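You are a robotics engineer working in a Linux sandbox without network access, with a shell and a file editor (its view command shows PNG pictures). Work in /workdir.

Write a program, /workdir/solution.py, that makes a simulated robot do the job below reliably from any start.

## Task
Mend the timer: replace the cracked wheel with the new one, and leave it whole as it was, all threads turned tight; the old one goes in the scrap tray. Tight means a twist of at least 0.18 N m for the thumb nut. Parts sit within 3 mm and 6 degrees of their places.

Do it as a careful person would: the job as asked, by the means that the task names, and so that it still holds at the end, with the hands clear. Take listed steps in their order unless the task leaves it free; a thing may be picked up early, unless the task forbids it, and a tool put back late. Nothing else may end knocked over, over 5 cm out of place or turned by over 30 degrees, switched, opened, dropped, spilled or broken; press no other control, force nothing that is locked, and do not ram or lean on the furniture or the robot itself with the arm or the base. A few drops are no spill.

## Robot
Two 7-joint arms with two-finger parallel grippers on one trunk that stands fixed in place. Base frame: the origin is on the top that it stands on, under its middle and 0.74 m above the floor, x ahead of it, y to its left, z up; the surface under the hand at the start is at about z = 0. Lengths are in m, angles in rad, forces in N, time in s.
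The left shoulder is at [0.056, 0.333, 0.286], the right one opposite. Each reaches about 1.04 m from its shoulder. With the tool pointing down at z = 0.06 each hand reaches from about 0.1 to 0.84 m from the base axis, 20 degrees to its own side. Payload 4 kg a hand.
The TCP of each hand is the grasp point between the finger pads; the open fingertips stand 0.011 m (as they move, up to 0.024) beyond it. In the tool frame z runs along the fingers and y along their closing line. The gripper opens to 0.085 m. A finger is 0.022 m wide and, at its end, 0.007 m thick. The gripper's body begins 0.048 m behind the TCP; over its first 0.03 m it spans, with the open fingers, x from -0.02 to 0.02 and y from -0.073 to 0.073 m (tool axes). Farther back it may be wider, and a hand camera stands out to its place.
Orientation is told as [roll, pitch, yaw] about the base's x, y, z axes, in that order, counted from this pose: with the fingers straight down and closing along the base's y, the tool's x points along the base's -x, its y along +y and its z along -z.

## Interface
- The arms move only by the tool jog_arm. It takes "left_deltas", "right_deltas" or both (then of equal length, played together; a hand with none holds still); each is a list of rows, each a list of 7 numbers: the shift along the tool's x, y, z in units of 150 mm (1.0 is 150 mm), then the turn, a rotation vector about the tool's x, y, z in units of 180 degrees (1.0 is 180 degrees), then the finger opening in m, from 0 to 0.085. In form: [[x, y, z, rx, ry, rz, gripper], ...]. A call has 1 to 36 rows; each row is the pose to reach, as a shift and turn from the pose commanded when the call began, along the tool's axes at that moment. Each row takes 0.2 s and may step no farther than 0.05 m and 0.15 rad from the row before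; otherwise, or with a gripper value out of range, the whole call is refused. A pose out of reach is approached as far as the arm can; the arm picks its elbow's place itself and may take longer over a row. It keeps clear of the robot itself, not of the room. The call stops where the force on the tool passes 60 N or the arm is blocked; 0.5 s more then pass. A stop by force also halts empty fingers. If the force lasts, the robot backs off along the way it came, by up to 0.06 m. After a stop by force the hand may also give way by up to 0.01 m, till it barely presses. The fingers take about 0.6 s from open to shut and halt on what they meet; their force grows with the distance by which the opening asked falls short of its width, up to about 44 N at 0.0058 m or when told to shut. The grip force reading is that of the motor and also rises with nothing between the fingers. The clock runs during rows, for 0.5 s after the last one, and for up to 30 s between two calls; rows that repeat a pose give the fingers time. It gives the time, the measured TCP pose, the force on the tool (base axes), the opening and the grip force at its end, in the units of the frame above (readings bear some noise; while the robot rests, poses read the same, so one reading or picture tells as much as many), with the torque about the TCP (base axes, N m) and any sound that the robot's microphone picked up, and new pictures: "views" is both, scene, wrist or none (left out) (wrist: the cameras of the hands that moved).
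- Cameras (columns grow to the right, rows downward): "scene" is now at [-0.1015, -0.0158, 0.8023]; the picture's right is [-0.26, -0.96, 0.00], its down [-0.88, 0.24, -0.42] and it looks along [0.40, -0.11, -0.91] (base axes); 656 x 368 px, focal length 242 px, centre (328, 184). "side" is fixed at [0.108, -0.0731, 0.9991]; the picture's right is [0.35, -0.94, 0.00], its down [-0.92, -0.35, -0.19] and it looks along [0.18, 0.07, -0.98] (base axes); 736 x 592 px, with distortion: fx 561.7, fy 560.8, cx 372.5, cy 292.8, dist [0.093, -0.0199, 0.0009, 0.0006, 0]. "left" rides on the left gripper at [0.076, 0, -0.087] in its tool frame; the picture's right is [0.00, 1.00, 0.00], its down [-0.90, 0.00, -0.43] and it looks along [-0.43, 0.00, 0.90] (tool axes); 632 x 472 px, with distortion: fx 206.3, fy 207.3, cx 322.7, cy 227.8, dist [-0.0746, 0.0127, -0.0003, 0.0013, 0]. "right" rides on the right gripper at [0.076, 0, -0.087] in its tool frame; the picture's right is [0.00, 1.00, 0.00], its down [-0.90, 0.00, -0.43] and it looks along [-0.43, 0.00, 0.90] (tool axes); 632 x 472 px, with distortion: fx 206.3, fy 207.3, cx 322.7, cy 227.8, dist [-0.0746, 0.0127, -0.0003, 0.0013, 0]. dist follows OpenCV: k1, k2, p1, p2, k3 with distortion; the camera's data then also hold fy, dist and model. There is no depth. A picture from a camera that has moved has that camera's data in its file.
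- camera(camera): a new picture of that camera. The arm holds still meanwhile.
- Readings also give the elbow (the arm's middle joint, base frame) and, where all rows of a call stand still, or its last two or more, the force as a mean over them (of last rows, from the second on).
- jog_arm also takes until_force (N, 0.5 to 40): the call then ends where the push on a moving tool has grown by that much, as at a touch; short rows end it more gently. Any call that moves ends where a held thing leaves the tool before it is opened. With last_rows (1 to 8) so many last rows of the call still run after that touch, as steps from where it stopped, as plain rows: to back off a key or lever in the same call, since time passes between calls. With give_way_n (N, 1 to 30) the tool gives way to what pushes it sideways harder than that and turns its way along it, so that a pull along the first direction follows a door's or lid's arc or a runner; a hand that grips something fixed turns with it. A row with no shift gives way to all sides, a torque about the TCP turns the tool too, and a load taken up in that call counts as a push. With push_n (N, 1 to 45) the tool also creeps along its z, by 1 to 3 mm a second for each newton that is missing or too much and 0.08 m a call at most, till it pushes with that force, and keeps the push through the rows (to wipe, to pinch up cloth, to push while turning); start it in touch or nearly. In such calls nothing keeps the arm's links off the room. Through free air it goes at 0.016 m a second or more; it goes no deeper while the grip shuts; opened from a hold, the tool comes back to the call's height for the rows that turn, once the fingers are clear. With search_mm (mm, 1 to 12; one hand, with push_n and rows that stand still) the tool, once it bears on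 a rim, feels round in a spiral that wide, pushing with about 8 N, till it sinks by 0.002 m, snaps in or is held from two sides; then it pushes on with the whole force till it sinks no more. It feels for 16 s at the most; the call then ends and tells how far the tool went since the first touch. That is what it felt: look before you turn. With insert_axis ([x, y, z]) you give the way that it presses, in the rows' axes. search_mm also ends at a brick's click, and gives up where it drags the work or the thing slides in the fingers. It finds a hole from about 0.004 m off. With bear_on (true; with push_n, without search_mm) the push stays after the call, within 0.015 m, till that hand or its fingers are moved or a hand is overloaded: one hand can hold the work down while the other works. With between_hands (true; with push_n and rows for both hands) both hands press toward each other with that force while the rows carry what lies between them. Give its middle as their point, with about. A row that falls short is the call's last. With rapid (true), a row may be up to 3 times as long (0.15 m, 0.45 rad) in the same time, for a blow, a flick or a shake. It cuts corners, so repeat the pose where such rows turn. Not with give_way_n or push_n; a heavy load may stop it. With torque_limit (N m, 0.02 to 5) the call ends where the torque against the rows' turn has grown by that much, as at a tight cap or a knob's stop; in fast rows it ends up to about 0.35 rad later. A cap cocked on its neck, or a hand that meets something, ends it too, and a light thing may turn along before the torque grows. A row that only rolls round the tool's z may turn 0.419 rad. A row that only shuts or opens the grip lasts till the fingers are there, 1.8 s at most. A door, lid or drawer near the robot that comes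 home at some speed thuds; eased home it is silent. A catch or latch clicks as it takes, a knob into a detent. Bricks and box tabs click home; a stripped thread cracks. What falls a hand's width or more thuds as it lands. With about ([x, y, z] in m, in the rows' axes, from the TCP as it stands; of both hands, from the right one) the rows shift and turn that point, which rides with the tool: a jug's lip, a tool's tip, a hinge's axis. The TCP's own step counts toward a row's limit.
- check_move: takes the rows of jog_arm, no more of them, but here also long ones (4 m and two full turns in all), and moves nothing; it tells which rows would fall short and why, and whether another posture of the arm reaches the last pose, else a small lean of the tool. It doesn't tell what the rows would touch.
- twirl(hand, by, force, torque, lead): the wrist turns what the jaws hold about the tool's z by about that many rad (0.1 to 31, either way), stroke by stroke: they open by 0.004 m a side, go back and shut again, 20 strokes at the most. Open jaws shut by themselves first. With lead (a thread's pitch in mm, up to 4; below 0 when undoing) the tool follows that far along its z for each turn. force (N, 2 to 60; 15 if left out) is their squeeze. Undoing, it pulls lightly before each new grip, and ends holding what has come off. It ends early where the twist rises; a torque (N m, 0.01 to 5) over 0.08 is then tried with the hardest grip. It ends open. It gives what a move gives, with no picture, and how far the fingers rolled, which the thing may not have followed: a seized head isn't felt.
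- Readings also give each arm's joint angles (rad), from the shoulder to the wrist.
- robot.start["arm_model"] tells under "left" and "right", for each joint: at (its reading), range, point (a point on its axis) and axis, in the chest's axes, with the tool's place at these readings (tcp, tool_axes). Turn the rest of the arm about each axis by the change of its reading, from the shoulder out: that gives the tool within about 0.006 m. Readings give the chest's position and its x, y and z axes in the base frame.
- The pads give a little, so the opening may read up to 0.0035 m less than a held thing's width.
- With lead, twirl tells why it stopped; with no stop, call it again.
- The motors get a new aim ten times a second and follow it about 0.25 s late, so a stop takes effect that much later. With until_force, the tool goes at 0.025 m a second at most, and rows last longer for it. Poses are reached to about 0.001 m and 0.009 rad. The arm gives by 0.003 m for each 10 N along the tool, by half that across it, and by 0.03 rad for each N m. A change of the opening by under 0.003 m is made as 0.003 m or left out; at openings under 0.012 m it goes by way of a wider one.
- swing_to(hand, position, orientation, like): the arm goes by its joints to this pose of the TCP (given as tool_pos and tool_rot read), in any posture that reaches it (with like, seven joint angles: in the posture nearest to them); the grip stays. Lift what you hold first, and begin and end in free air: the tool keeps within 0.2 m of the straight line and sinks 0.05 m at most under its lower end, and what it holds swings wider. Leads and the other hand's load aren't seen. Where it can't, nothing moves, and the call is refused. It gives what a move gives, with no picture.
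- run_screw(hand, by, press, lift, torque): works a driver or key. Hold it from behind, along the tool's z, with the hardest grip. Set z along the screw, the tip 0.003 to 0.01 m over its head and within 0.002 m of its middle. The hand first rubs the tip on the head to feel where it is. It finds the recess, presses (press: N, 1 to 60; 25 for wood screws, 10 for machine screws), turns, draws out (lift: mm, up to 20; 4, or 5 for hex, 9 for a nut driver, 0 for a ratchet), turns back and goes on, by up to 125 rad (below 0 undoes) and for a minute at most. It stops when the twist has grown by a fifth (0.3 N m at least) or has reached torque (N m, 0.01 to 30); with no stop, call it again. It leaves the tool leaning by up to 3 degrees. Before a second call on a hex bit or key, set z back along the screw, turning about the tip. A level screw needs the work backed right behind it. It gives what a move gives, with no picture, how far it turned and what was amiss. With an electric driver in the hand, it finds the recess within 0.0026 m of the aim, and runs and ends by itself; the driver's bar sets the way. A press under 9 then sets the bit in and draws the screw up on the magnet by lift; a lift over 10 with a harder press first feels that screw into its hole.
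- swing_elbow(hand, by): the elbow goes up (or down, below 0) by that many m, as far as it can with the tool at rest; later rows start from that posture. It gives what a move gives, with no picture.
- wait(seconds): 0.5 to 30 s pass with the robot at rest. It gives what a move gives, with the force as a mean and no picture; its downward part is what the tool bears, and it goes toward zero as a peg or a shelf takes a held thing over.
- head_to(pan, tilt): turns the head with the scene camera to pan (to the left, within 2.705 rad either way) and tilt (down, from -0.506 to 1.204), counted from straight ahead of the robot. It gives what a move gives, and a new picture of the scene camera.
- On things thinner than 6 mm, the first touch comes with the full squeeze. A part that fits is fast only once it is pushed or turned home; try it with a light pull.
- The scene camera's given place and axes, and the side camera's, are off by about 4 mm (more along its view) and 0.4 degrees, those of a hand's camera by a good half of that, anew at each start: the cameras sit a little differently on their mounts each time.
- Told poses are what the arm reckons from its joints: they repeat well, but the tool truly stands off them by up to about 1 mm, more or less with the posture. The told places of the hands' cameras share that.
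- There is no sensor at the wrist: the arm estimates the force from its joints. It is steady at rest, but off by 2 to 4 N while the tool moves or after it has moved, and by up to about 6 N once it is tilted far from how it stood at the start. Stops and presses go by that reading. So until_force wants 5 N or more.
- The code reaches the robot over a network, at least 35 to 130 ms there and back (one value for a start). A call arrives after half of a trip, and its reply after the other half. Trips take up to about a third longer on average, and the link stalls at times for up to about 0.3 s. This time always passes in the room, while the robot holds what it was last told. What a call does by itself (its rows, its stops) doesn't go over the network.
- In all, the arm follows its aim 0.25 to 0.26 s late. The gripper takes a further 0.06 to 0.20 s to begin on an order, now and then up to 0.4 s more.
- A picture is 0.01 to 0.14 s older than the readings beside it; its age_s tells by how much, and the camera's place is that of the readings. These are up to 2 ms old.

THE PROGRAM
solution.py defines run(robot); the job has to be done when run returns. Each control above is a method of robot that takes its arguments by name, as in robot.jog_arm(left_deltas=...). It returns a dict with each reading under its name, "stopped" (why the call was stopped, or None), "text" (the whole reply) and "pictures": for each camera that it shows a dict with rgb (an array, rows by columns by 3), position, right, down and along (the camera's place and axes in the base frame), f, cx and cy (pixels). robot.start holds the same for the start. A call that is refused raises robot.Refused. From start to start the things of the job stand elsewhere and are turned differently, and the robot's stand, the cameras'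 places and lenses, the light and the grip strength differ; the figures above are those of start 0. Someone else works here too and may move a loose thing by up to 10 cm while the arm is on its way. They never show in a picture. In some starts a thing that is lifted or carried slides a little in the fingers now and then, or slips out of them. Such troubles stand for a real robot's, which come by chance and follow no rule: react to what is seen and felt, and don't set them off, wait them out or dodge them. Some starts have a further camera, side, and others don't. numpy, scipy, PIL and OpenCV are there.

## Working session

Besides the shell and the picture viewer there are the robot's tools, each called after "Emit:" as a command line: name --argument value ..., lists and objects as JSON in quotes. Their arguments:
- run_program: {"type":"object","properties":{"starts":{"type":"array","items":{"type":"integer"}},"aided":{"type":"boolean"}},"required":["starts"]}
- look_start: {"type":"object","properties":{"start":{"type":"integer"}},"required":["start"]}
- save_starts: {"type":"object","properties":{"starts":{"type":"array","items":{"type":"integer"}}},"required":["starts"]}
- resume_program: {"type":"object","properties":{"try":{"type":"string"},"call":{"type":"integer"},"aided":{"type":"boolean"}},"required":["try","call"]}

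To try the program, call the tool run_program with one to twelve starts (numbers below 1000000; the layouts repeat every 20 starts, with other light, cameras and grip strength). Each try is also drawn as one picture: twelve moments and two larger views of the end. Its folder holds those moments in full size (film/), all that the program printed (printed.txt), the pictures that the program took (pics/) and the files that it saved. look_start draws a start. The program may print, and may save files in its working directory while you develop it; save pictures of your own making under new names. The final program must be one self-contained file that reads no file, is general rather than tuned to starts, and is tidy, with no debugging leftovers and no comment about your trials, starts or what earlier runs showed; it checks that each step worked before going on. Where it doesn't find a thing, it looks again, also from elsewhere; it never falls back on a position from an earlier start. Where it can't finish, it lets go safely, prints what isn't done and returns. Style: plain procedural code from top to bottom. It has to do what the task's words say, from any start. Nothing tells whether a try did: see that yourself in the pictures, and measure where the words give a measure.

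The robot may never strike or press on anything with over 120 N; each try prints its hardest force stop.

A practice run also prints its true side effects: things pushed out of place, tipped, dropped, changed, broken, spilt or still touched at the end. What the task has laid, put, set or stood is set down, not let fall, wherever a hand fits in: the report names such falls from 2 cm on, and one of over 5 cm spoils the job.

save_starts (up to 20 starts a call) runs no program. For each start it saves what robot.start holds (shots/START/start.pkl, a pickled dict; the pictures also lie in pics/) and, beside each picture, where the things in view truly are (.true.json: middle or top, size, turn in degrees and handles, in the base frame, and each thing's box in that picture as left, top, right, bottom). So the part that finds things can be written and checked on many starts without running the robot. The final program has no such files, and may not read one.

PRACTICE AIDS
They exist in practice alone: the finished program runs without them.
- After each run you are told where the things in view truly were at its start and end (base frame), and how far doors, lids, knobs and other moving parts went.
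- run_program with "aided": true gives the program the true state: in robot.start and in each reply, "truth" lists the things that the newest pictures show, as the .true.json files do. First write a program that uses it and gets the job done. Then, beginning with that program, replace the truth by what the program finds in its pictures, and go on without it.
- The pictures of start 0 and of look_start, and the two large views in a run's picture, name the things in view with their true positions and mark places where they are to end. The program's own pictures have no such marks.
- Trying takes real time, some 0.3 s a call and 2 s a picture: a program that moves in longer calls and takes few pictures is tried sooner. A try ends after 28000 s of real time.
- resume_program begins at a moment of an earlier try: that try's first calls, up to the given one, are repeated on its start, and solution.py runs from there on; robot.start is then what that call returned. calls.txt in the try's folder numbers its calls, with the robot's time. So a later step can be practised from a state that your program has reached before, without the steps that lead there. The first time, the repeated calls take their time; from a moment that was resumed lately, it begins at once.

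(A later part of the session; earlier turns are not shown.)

Emit:
run_program --starts '[2,5,12,16]' --aided true

```text
start 2: the program ran to its end; ended at 2392 s after 596 calls; force stops 0; side effects: none; picture: runs/016_start2/film.png
truly, at the start (base frame, m): timer bridge middle [0.29, 0.1, 0.05], turned -90.0 degrees; ratchet gear middle [0.29, 0.145, 0.037], turned -90.0 degrees; new wheel middle [0.275, -0.1, 0.007], turned -89.0 degrees; timer gear middle [0.29, 0.053, 0.037], turned -90.0 degrees; thumb nut middle [0.29, 0.18, 0.061], turned -90.0 degrees; thumb nut middle [0.29, 0.02, 0.061], turned -90.0 degrees; winding knob middle [0.29, 0.1, 0.066], turned -90.0 degrees; cracked wheel middle [0.29, 0.1, 0.037], turned -90.0 degrees; meter scrap top [0.32, -0.23, 0.004], turned -90.0 degrees; leaflet middle [0.552, 0.04, 0.133], turned -102.0 degrees; scrap tray middle [0.32, -0.23, 0.015], turned -90.0 degrees; token timer chassis middle [0.29, 0.1, 0.034], turned -90.0 degrees; porch mug middle [0.65, -0.45, 0.048], turned 50.0 degrees
truly, at the end (base frame, m): 
nut on the right nut does not get tight
nut on the right nut does not get tight
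nut on the right nut does not get tight
nut on the right nut does not get tight
nut on the right nut does not get tight
nut on the right nut does not get tight
nut on the right nut does not get tight

start 5: the program ran to its end; ended at 473 s after 292 calls; force stops 0; side effects: none; picture: runs/016_start5/film.png
truly, at the start (base frame, m): timer bridge middle [0.24, 0.05, 0.05], turned -90.0 degrees; ratchet gear middle [0.24, 0.095, 0.037], turned -90.0 degrees; new wheel middle [0.111, -0.076, 0.007], turned 106.0 degrees; timer gear middle [0.24, 0.003, 0.037], turned -90.0 degrees; thumb nut middle [0.24, 0.13, 0.061], turned -90.0 degrees; thumb nut middle [0.24, -0.03, 0.061], turned -90.0 degrees; winding knob middle [0.24, 0.05, 0.066], turned -90.0 degrees; cracked wheel middle [0.24, 0.05, 0.037], turned -90.0 degrees; meter scrap top [0.324, -0.177, 0.004], turned -155.0 degrees; leaflet middle [0.558, 0.026, 0.133], turned -83.0 degrees; scrap tray middle [0.324, -0.177, 0.015], turned -155.0 degrees; porch mug middle [0.6, -0.5, 0.048], turned 50.0 degrees; token timer chassis middle [0.24, 0.05, 0.034], turned -90.0 degrees; repairs book middle [0.6, 0.57, 0.007], turned -10.0 degrees
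truly, at the end (base frame, m): 
each
the right arm does not reach
the right arm does not reach
the right arm does not reach
flip knob the right arm does not reach
the right arm does not reach
the right arm does not reach
the right arm does not reach
flip knob the right arm does not reach
the right arm does not reach
the right arm does not reach
the right arm does not reach
flip knob the right arm does not reach
the right arm does not reach
the right arm does not reach
the right arm does not reach
flip knob the right arm does not reach
the right arm does not reach
the right arm does not reach
the right arm does not reach
flip knob the right arm does not reach
the right arm does not reach
the right arm does not reach
the right arm does not reach
flip right nut the right arm does not reach
the right arm does not reach
the right arm does not reach
the right arm does not reach
flip right nut the right arm does not reach
the right arm does not reach
the right arm does not reach
the right arm does not reach
flip right nut the right arm does not reach
the right arm does not reach
the right arm does not reach
the right arm does not reach
flip right nut the right arm does not reach
the right arm does not reach
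the right arm does not reach
the right arm does not reach
flip right nut the right arm does not reach
the right arm does not reach
the right arm does not reach
the right arm does not reach
flip right nut the right arm does not reach
the right arm does not reach
the right arm does not reach
the right arm does not reach
flip right nut the right arm does not reach
the right arm does not reach
the right arm does not reach
the right arm does not reach
nut on the right arm does not reach
the right arm does not reach
the right arm does not reach
the right arm does not reach
nut on the right arm does not reach
the right arm does not reach
the right arm does not reach
the right arm does not reach
nut on the right arm does not reach
the right arm does not reach
the right arm does not reach
the right arm does not reach
nut on the right arm does not reach
the right arm does not reach
the right arm does not reach
the right arm does not reach
nut on the right arm does not reach
the right arm does not reach
the right arm does not reach
the right arm does not reach
nut on the right arm does not reach
the right arm does not reach
the right arm does not reach
the right arm does not reach
nut on the right arm does not reach
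the right arm does not reach
the right arm does not reach
the right arm does not reach

start 12: the program ran to its end; ended at 831 s after 381 calls; force stops 0; side effects: none; picture: runs/016_start12/film.png
truly, at the start (base frame, m): timer bridge middle [0.24, 0.05, 0.05], turned -90.0 degrees; ratchet gear middle [0.24, 0.095, 0.037], turned -90.0 degrees; new wheel middle [0.376, 0.038, 0.007], turned 94.0 degrees; timer gear middle [0.24, 0.003, 0.037], turned -90.0 degrees; thumb nut middle [0.24, 0.13, 0.061], turned -90.0 degrees; thumb nut middle [0.24, -0.03, 0.061], turned -90.0 degrees; winding knob middle [0.24, 0.05, 0.066], turned -90.0 degrees; cracked wheel middle [0.24, 0.05, 0.037], turned -90.0 degrees; meter scrap top [0.177, -0.137, 0.004], turned 179.0 degrees; leaflet middle [0.525, 0.078, 0.133], turned -89.0 degrees; token timer chassis middle [0.24, 0.05, 0.034], turned -90.0 degrees; scrap tray middle [0.177, -0.137, 0.015], turned 179.0 degrees
truly, at the end (base frame, m): timer bridge middle [0.24, 0.048, 0.05], turned -90.0 degrees; ratchet gear middle [0.24, 0.093, 0.037], turned -90.0 degrees; new wheel middle [0.298, 0.231, 0.007], turned 49.0 degrees; timer gear middle [0.241, 0.001, 0.037], turned -90.0 degrees; thumb nut middle [0.24, 0.128, 0.061], turned -90.0 degrees; thumb nut middle [0.241, -0.032, 0.061], turned -176.0 degrees; winding knob middle [0.32, -0.109, 0.011], turned -61.0 degrees; cracked wheel middle [0.24, 0.048, 0.037], turned -90.0 degrees; meter scrap top [0.177, -0.137, 0.004], turned 179.0 degrees; token timer chassis middle [0.24, 0.048, 0.034], turned -90.0 degrees; scrap tray middle [0.177, -0.137, 0.015], turned 179.0 degrees; leaflet middle [0.525, 0.078, 0.133], turned -89.0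 degrees; repairs book middle [0.6, 0.57, 0.007], turned -10.0 degrees
flip knob the knob is not where it was seen
flip knob the knob is not where it was seen
flip right nut the fingers did not close on the right nut

start 16: the program ran to its end; ended at 3234 s after 1022 calls; force stops 0; side effects: none; picture: runs/016_start16/film.png
truly, at the start (base frame, m): timer bridge middle [0.19, 0.1, 0.05], turned -90.0 degrees; ratchet gear middle [0.19, 0.145, 0.037], turned -90.0 degrees; new wheel middle [0.257, -0.088, 0.007], turned 93.0 degrees; timer gear middle [0.19, 0.053, 0.037], turned -90.0 degrees; thumb nut middle [0.19, 0.18, 0.061], turned -90.0 degrees; thumb nut middle [0.19, 0.02, 0.061], turned -90.0 degrees; winding knob middle [0.19, 0.1, 0.066], turned -90.0 degrees; cracked wheel middle [0.19, 0.1, 0.037], turned -90.0 degrees; meter scrap top [0.13, -0.142, 0.004], turned -149.0 degrees; leaflet middle [0.447, 0.07, 0.133], turned -105.0 degrees; porch mug middle [0.55, -0.45, 0.048], turned 50.0 degrees; token timer chassis middle [0.19, 0.1, 0.034], turned -90.0 degrees; repairs book middle [0.55, 0.62, 0.007], turned -10.0 degrees
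truly, at the end (base frame, m): timer bridge middle [0.19, 0.097, 0.05], turned -90.0 degrees; ratchet gear middle [0.19, 0.142, 0.037], turned -90.0 degrees; new wheel middle [0.675, 0.25, 0.025], turned 77.0 degrees; timer gear middle [0.19, 0.05, 0.037], turned -90.0 degrees; thumb nut middle [0.19, 0.177, 0.061], turned -90.0 degrees; thumb nut middle [0.19, 0.016, 0.061], turned -101.0 degrees; winding knob middle [0.24, -0.07, 0.011], turned -124.0 degrees; cracked wheel middle [0.19, 0.097, 0.037], turned -90.0 degrees; meter scrap top [0.13, -0.142, 0.004], turned -149.0 degrees; leaflet middle [0.459, 0.115, 0.133], turned -105.0 degrees; repairs book middle [0.55, 0.62, 0.007], turned -10.0 degrees; scrap tray middle [0.13, -0.142, 0.015], turned -149.0 degrees; porch mug middle [0.55, -0.45, 0.048], turned 50.0 degrees
nut off the right nut slipped out of the fingers
flip new wheel there is no room to turn the new wheel over
there is no room to lay the bridge down
there is no room to lay the bridge down
there is no room to lay the bridge down
flip new wheel there is no room to turn the new wheel over
there is no room to lay the bridge down
there is no room to lay the bridge down
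there is no room to lay the bridge down
flip new wheel there is no room to lay the new wheel down
there is no room to lay the new wheel down
there is no room to lay the new wheel down
there is no room to lay the new wheel down
flip new wheel the new wheel is not in sight
the new wheel found nothing to stand on
the new wheel found nothing to stand on
the new wheel found nothing to stand on
flip new wheel the new wheel is not in sight
the new wheel found nothing to stand on
the new wheel found nothing to stand on
the new wheel found nothing to stand on
flip new wheel the new wheel is not in sight
the new wheel found nothing to stand on
the new wheel found nothing to stand on
the new wheel found nothing to stand on
flip new wheel the new wheel is not in sight
the new wheel found nothing to stand on
the new wheel found nothing to stand on
the new wheel found nothing to stand on
flip knob the knob is not where it was seen
flip knob the knob is not where it was seen
flip right nut there is no room to lay the right nut down
there is no room to lay the right nut down
there is no room to lay the right nut down
there is no room to lay the right nut down
flip right nut the right nut slipped out of the fingers
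flip right nut the right nut still lies awkwardly
nut on the right nut does not get tight
nut on the right nut does not get tight
nut on the right nut does not get tight
nut on the right nut does not get tight
nut on the right nut does not get tight
nut on the right nut does not get tight
nut on the right nut does not get tight
```

```bash
cd /workdir; ls; ls runs | tail -30; wc -l dev/main.py; sed -n 1,420p dev/main.py
```

```text
__pycache__
dev
pics
runs
shots
solution.py
start0
v
012_start5
013_start15
014_start10
014_start12
014_start14
014_start15
014_start16
014_start17
014_start19
014_start4
014_start5
014_start6
014_start8
014_start9
015_start10
015_start11
015_start13
015_start14
015_start15
015_start17
015_start18
015_start19
015_start4
015_start5
015_start7
015_start8
016_start12
016_start16
016_start2
016_start5
1263 dev/main.py
"""Mend the token timer: swap its cracked wheel for the new one and close it up again.

The right hand does the work, guided by its own camera. The left hand only holds the timer
down while the knob is pulled off. Lengths are in m, yaws in degrees. In the timer's own
frame y runs along the bridge and x points from the lettering to the display.
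"""
import cv2
import numpy as np
from scipy.ndimage import binary_closing, binary_fill_holes, binary_opening, gaussian_filter1d
from scipy.optimize import least_squares
from scipy.spatial.transform import Rotation

DOWN = np.diag([-1.0, 1.0, -1.0])       # tool axes with the fingers straight down, at yaw 0
UP = np.array([0.0, 0.0, 1.0])
OPEN = 0.085
CARRY = 0.11                            # TCP height at which a held part clears the timer
OVERVIEW = 0.32                         # TCP height from which the whole work area is in view
REST = {"left": (0.35, 0.6, 0.33), "right": (0.42, -0.15, 0.33)}
POSTURE = {"left": (-1.55, 0.86, -1.8, 1.5, 0.86, 1.8, 3.0),    # elbows out, play in the wrists
           "right": (0.16, 0.25, -0.39, 1.52, 0.1, 1.39, 2.58)}
BASE = {"left": np.array([0.06, 0.33, 0.0]), "right": np.array([0.06, -0.33, 0.0])}
MAST = np.array([0.04, 0.0, 0.0])
KEEP_OFF = {"left": 0.17, "right": 0.255}       # the upright right hand gets no nearer to a base
REACH = 0.69                            # and no farther from its own
AREA, AREA_HALF, CELL = np.array([0.3, 0.0, 0.0]), np.array([0.3, 0.5]), 0.002
TABLE_COLOUR = np.array([120, 150, 118], np.float32)

TIP = (-30.0, 55.0)                     # the hand's leans before and after tipping a part over
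BODY = np.array([(x, y, z) for xs, half, z in (((-0.02, 0.02), 0.07, -0.05), ((0.095,), 0.025, -0.075),
                                               ((-0.045, 0.045), 0.04, -0.15), ((-0.045, 0.045), 0.04, -0.25))
                 for x in xs for y in (-half, 0, half)])    # gripper, camera and wrist in tool axes

STUD = 0.08                             # from the arbor to each stud
STROKE = (40.0, -200.0)                 # the yaws between which the wrist turns a nut
LEAD = 0.001 * (STROKE[0] - STROKE[1]) / 360
TIGHT = 0.32                            # N m, well over the least twist that counts as tight
MARKS = ((0.048, 0.065, 0.035), (0.048, -0.065, 0.036))     # display and terminal block
MARK_HALF = np.array([0.013, 0.028])
TRAY_SIZE, TRAY_RIM, TRAY_FLOOR = np.array([0.13, 0.11]), 0.03, 0.004

# size: length and width; narrow: least width from above, however it lies; seat: height of the
# underside in the timer; hold: TCP over the underside in a grip; entry: underside's height over
# the seat where it meets its pin; slack: its height there when just set on; yaw: the hand's yaw
# at the seat; rings: (place along the part, radius) of its round edges.
NUT = dict(colour="yellow", size=(0.0255, 0.0255), narrow=0.014, height=0.014, seat=0.054,
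           hold=0.027, entry=0.013, slack=0.0065, yaw=STROKE[0], rings=((0.0, 0.01255),))
KNOB = dict(colour="black", size=(0.0344, 0.0344), narrow=0.021, height=0.021, seat=0.055,
            hold=0.027, entry=0.012, slack=0.0015, yaw=55.0, rings=((0.0, 0.0171),))
BRIDGE = dict(colour="blue", size=(0.19, 0.04), narrow=0.03, height=0.008, seat=0.046,
              hold=0.0245, entry=0.021, slack=0.0, yaw=-90.0, rings=((STUD, 0.0042), (-STUD, 0.0042)))
WHEEL = dict(size=(0.052, 0.052), narrow=0.014, height=0.014, seat=0.03,
             hold=0.024, entry=0.037, slack=0.0, yaw=-90.0, rings=((0.0, 0.0256),))

S = {}                                  # what the program knows at the moment


class Trouble(Exception):
    """A step did not work out."""


# ---------------------------------------------------------------- frames

def spin(yaw):
    return Rotation.from_euler("z", yaw, degrees=True).as_matrix()


def heading(vector):
    return np.degrees(np.arctan2(vector[1], vector[0]))


def wrap(angle, middle, period):
    return (angle - middle + period / 2) % period + middle - period / 2


def at_height(point, z):
    return np.array([point[0], point[1], z])


def apart(a, b):
    return np.hypot(a[0] - b[0], a[1] - b[1])


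def on_timer(x, y, z):
    return S["timer"] + spin(S["timer yaw"]) @ [x, y, z]


def seat_of(part):
    return on_timer(0, part["along"], part["seat"])


def within_reach(point):
    """The nearest point that the upright right hand reaches without crowding an arm's base."""
    point, high = np.array(point, float), max(point[2] - CARRY, 0)
    for base, least, most in ((BASE["left"], KEEP_OFF["left"], np.inf),
                              (BASE["right"], KEEP_OFF["right"] + 0.6 * high, REACH - 0.27 * high)):
        distance = apart(point, base)
        point += at_height(point - base, 0) * (np.clip(distance, least, most) / distance - 1)
    return point


def easy_yaw(point):
    """The yaw nearest to 0 that leaves the right wrist some play at this point."""
    return min(0, heading(point - BASE["right"]) - 40)


# ---------------------------------------------------------------- moving

def call(control, **arguments):
    S["now"] = getattr(S["robot"], control)(**arguments)
    return S["now"]


def measured(hand="right"):
    turn = Rotation.from_euler("xyz", S["now"][hand + "_tool_rot"]).as_matrix()
    return np.array(S["now"][hand + "_tool_pos"], float), turn @ DOWN


def tcp():
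    return measured()[0]


def aim():
    return S["aim"]["right"][0]


def hand_yaw():
    """The right hand's yaw, in the turn that its last joint stands in."""
    wrist = np.degrees(S["now"]["right_joint angles"][6] - 1.7)
    return wrap(heading(S["aim"]["right"][1][:, 1]) - 90, wrist, 360)


def push(hand="right"):
    return S["now"][hand + "_contact_force"][2]


def heard(sound):
    return any("heard" in line and sound in line for line in S["now"]["text"].splitlines())


def play(hand, rows, goal, **guards):
    """Play the rows. Tell whether a guard stopped them; any other stop is trouble."""
    reply = call("jog_arm", **{hand + "_deltas": np.array(rows, float).tolist()}, **guards)
    short = "out of reach" in reply["text"]
    S["aim"][hand] = measured(hand) if reply["stopped"] or short else goal
    S["grip"][hand] = rows[-1][6]
    part = S["held"]
    if part and ("left the tool" in (reply["stopped"] or "") or reply["right_width"] < 0.6 * S["width"]):
        S["held"], part["at"] = None, at_height(tcp(), 0)
        raise Trouble(f"the {part['name']} slipped out of the fingers")
    if reply["stopped"] and not guards:
        raise Trouble(f"the {hand} arm was stopped: {reply['stopped']}")
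    position, axes = measured(hand)
    if short and (np.linalg.norm(position - goal[0]) > 0.003 or np.linalg.norm(axes - goal[1]) > 0.1):
        raise Trouble(f"the {hand} arm does not reach")
    return bool(reply["stopped"])


def move(hand, position, axes, grip=None, step=0.03, rest=0, **guards):
    """Move a hand along a straight line, then repeat the last row rest times."""
    position = np.array(position, float)
    grip = S["grip"][hand] if grip is None else grip
    start, start_axes = S["aim"][hand]
    shift = start_axes.T @ (position - start)
    turn = Rotation.from_matrix(start_axes.T @ axes).as_rotvec()
    count = max(np.linalg.norm(shift) / step, np.linalg.norm(turn) / 0.14)
    count = int(np.clip(np.ceil(count), 1, 36 - rest))
    shares = np.minimum(np.arange(1, count + rest + 1) / count, 1)
    rows = [[*(shift * share / 0.15), *(turn * share / np.pi), grip] for share in shares]
    return play(hand, rows, (position, axes), **guards)


def go(position, yaw=None, grip=None, **options):
    """Move the right hand with its fingers down."""
    yaw = hand_yaw() if yaw is None else yaw
    if abs(yaw - hand_yaw()) > 170:
        go((aim() + position) / 2, (hand_yaw() + yaw) / 2, grip)
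    return move("right", position, spin(yaw) @ S["lean"] @ DOWN, grip, **options)


def lean_for(point, yaw):
    """From now on lean the right hand so that its wrist stays within reach at this point."""
    shift = spin(-yaw) @ (within_reach(point) - point)
    S["lean"] = Rotation.from_rotvec(np.cross(UP, shift) / 0.3).as_matrix()


def pitch(angle):
    """A lean about the fingers' closing line; above 0 the wrist goes ahead and the camera up."""
    return Rotation.from_euler("y", angle, degrees=True).as_matrix()


def roll(yaw, grip, rise=0.0, step=20.0, **guards):
    """Set the fingers, then turn the right hand about its own axis."""
    angle = yaw - hand_yaw()
    count = int(max(1, np.ceil(abs(angle) / step)))
    rows = [[0, 0, -rise * share / 0.15, 0, 0, -angle * share / 180, grip]
            for share in np.arange(count + 1) / count]
    goal = aim() + rise * UP, spin(angle) @ S["aim"]["right"][1]
    return play("right", rows, goal, **guards)


def lower(z, step=0.005):
    """Feel straight down to the height z. Tell whether something was met on the way."""
    target, yaw = at_height(aim(), z), hand_yaw()
    touched = np.inf
    while go(target, yaw, step=step, until_force=6):
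        if touched - tcp()[2] < 0.0007:
            return True
        touched, step = tcp()[2], 0.0015
    return False


def line_up(position, yaw):
    """Come down to position; the last short steps take out what the arm stands off its aim."""
    go(at_height(position, aim()[2]), yaw)
    if lower(position[2] + 0.006):
        raise Trouble("something is in the way of the hand")
    for above in (0.004, 0.002, 0.0):
        S["aim"]["right"] = (aim() + tcp()) / 2, S["aim"]["right"][1]
        go(position + above * UP, yaw)
        note("line_up", (tcp() - position) * 1e3)  #D


def rise():
    if aim()[2] < CARRY - 0.001:
        go(at_height(aim(), CARRY), step=0.012)


def gap_for(part):
    return part["size"][1] + 0.012


# ---------------------------------------------------------------- pictures

def remount(picture, error):
    """Correct a picture's camera pose by a shift and a turn given in its own axes."""
    axes = np.column_stack([picture["right"], picture["down"], picture["along"]])
    right, down, along = (axes @ Rotation.from_rotvec(error[3:]).as_matrix()).T
    position = picture["position"] + axes @ error[:3]
    return dict(picture, position=position, right=right, down=down, along=along)


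def with_colours(picture):
    """Add a mask for each colour, with the table top as the white balance."""
    rgb = np.asarray(picture["rgb"], np.float32)
    greenish = (rgb @ [-1, 1.8, -1] > 0) & (rgb[..., 1] > 60)
    gain = TABLE_COLOUR / np.median(rgb[greenish], axis=0) if greenish.any() else np.float32(1)
    balanced = cv2.GaussianBlur(rgb, (0, 0), 0.7) * gain
    red, green, blue = cv2.split(balanced)
    hue, sat, value = cv2.split(cv2.cvtColor(balanced, cv2.COLOR_RGB2HSV))
    table = (np.maximum(red, blue) < 0.865 * green) & (green > 50)
    masks = dict(table=table,
                 yellow=(abs(hue - 49) < 15) & (sat > 0.3) & (value > 60),
                 orange=(abs(hue - 24) < 9) & (sat > 0.38) & (value > 70),
                 red=((hue < 14) | (hue > 345)) & (sat > 0.4) & (value > 50),
                 blue=(abs(hue - 212) < 20) & (sat > 0.27) & (value > 60),
                 black=(value < 85) & ~table & ((sat < 0.5) | (value < 40)))
    return dict(picture, rgb=rgb, **{name: mask.astype(np.float32) for name, mask in masks.items()})


def look():
    picture = S["robot"].camera(camera="right")["pictures"]["right"]
    return with_colours(remount(picture, S["mount"]))


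def project(picture, points):
    ray = np.asarray(points) - picture["position"]
    depth = np.maximum(ray @ picture["along"], 1e-3)
    x, y = ray @ picture["right"] / depth, ray @ picture["down"] / depth
    k1, k2, p1, p2, k3 = picture.get("dist", np.zeros(5))
    r2 = x * x + y * y
    scale = 1 + r2 * (k1 + r2 * (k2 + r2 * k3))
    column = (x * scale + 2 * p1 * x * y + p2 * (r2 + 2 * x * x)) * picture["f"]
    row = (y * scale + p1 * (r2 + 2 * y * y) + 2 * p2 * x * y) * picture.get("fy", picture["f"])
    return np.stack([column + picture["cx"], row + picture["cy"]], -1)


def sample(picture, layer, points):
    pixels = np.clip(project(picture, points), -9, 9999).astype(np.float32)
    return cv2.remap(picture[layer], pixels[..., 0], pixels[..., 1], cv2.INTER_CUBIC)


def level_grid(centre, half, cell, yaw=0.0):
    """Points of a level grid round centre; its rows follow x and its columns y."""
    x, y = (np.arange(-round(h / cell), round(h / cell) + 1) * cell for h in half)
    grid = np.stack(np.meshgrid(x, y, [0.0], indexing="ij"), -1)[:, :, 0]
    return centre + grid @ spin(yaw).T


def peak(scores):
    """The best score, and its offset in cells from the middle of the array."""
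    index = np.array(np.unravel_index(scores.argmax(), scores.shape))
    offset = index - (np.array(scores.shape) - 1) / 2
    for axis, line in enumerate((scores[:, index[1]], scores[index[0]])):
        if 0 < index[axis] < len(line) - 1:
            before, best, after = line[index[axis] - 1:index[axis] + 2]
            offset[axis] += (before - after) / (2 * (before - 2 * best + after) - 1e-9)
    return scores.max(), np.append(offset, 0.0)


def blobs(picture, colour, z, least, most):
    """Patches of a colour whose length and width, taken at height z, lie between least and most.

    A thing that stands alone on the table is taken with its whole outline, glints included.
    """
    grid = level_grid(at_height(AREA, z), AREA_HALF, CELL)
    coloured, table = (sample(picture, layer, grid) > 0.5 for layer in (colour, "table"))
    alone = binary_opening(~table, disc(3))
    filled = binary_opening(binary_fill_holes(binary_closing(coloured, disc(5))), disc(0.6 * least[1] / CELL))
    found = []
    for mask in (alone, filled):
        for outline in cv2.findContours(mask.astype(np.uint8), cv2.RETR_LIST, cv2.CHAIN_APPROX_NONE)[0]:
            corners = cv2.boxPoints(cv2.minAreaRect(outline))[:, ::-1].astype(float) * CELL
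            sides = sorted((corners[1] - corners[0], corners[2] - corners[1]), key=np.linalg.norm)[::-1]
            size, at = np.linalg.norm(sides, axis=1) + CELL, grid[0, 0] + [*corners.mean(axis=0), 0]
            if any(size < least) or any(size > most) or any(apart(at, blob["at"]) < 0.015 for blob in found):
                continue
            inside = cv2.fillConvexPoly(np.zeros(mask.shape, np.uint8), cv2.convexHull(outline), 1)
            near, far = (cv2.dilate(inside, disc(cells)) for cells in (7, 13))
            if mask[inside > 0].mean() > 0.7 and coloured[inside > 0].mean() > 0.3:
                found.append(dict(at=at, yaw=heading(sides[0]), size=size, alone=mask is alone,
                                  on_table=table[far > near].mean() > 0.4))
    return found


def disc(cells):
    return cv2.getStructuringElement(cv2.MORPH_ELLIPSE, (max(int(cells) // 2 * 2 + 1, 3),) * 2)


def patches(picture, part, z, most=1.6):
    """Patches that may be the part, lying any way up with its middle at height z."""
    size = np.array(part["size"])
    return blobs(picture, part["colour"], z, [0.75 * size[0], 0.8 * part["narrow"]], most * size)


def trays(picture):
    return blobs(picture, "red", TRAY_RIM, 0.77 * TRAY_SIZE, 1.33 * TRAY_SIZE)


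def find_ring(picture, guess, radius, span):
    """The middle of the level circle near guess that has the strongest edge."""
    cell = 0.0003
    image = sample(picture, "rgb", level_grid(guess, [radius + span + 3 * cell] * 2, cell))
    gx, gy = np.gradient(cv2.GaussianBlur(image, (0, 0), 1.0), axis=(0, 1))
    edges = np.dstack([(gx * gx).sum(2), 2 * (gx * gy).sum(2), (gy * gy).sum(2)])
    strength = np.sqrt(edges[..., 0] + edges[..., 2])
    edges /= (1 + strength * (1 + strength / 20))[..., None]
    x, y, _ = np.moveaxis(level_grid(np.zeros(3), [radius + 3 * cell] * 2, cell), -1, 0)
    r = np.hypot(x, y) + 1e-9
    ring = np.dstack([x * x, x * y, y * y]) * (np.exp(-0.5 * ((r - radius) / cell) ** 2) / r ** 2)[..., None]
    scores = cv2.matchTemplate(edges.astype(np.float32), ring.astype(np.float32), cv2.TM_CCORR)
    return guess + peak(scores)[1] * cell


def fit_ring(picture, guess, radius, span, wall=0.0):
    """Fit a level circle to the edge near guess. Give its middle, or None if it fits badly.

    With wall, the side that faces the camera is looked for that much lower, at the foot.
    """
    centre = find_ring(picture, np.array(guess, float), radius, span)
    angles = np.linspace(0, 2 * np.pi, 120, endpoint=False)
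    outward = np.column_stack([np.cos(angles), np.sin(angles), 0 * angles])
    design = np.column_stack([outward[:, :2], np.ones(len(angles))])
    across = np.linspace(-0.0012, 0.0012, 31)
    fitted = radius
    for _ in range(3):
        foot = np.outer(outward @ (centre - picture["position"]) < -radius, wall * UP)
        points = (centre - foot)[:, None] + outward[:, None] * (fitted + across)[:, None]
        slope = gaussian_filter1d(sample(picture, "rgb", points), 2, axis=1, order=1, mode="nearest")
        slope = np.linalg.norm(gaussian_filter1d(slope, 1.5, axis=0, mode="wrap"), axis=2)
        crest = np.maximum(slope - 0.7 * slope.max(axis=1, keepdims=True), 1e-9)
        edge = crest @ across / crest.sum(axis=1)
        weights = np.ones(len(angles))
        for _ in range(6):
            change = np.linalg.lstsq(design * weights[:, None], edge * weights, rcond=None)[0]
            misfit = edge - design @ change
            weights = 1 / np.sqrt(1 + (misfit / 0.0002) ** 2)
        centre, fitted = centre + [change[0], change[1], 0], fitted + change[2]
    note("ring", centre, "r", round(fitted * 1e3, 2), "of", radius * 1e3, "misfit", round(np.median(abs(misfit)) * 1e3, 2))  #D
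    if np.median(abs(misfit)) < 0.00035 and abs(fitted - radius) < 0.0012:
        return centre
    return None


def fit_rings(picture, part, at, yaw, span):
    """The part's round edges in a picture, for its underside at about at."""
    wall = part["height"] if part["colour"] == "black" else 0.0
    return [fit_ring(picture, at + spin(yaw) @ [along, 0, part["height"]], radius, span, wall)
            for along, radius in part["rings"]]


def triangulate(pictures, points):
    """The point nearest to the rays from each picture's camera through its point."""
    matrix, vector = np.zeros((3, 3)), np.zeros(3)
    for picture, point in zip(pictures, points):
        ray = point - picture["position"]
        across = np.eye(3) - np.outer(ray, ray) / (ray @ ray)
        matrix, vector = matrix + across, vector + across @ point
    return np.linalg.solve(matrix, vector)


def line_direction(picture, centre):
    """The yaw of the two dark lines on a wheel's face."""
    grid = level_grid(centre, (0.023, 0.023), 0.0005)
    offsets = (grid - centre)[..., :2]
    face = abs(np.linalg.norm(offsets, axis=2) - 0.016) < 0.007
    red = sample(picture, "rgb", grid)[face, 0]
    dark = np.maximum(0.85 * np.median(red) - red, 0)
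    moments = (offsets[face].T * dark) @ offsets[face]
    return heading(np.linalg.eigh(moments)[1][:, 0])


# ---------------------------------------------------------------- the timer

def overviews(first):
    """Look down on the table from over first, then from other places, and map its free top."""
    for x, y in (first[:2] + [0.05, 0], (0.35, 0.0), (0.4, -0.15), (0.33, 0.18), (0.25, 0.05)):
        rise()
        go(within_reach([np.clip(x, 0.25, 0.38), np.clip(y, -0.12, 0.18), OVERVIEW]), 0, OPEN, rest=1)
        picture = look()
        table = sample(picture, "table", level_grid(AREA, AREA_HALF, CELL)) > 0.5
```

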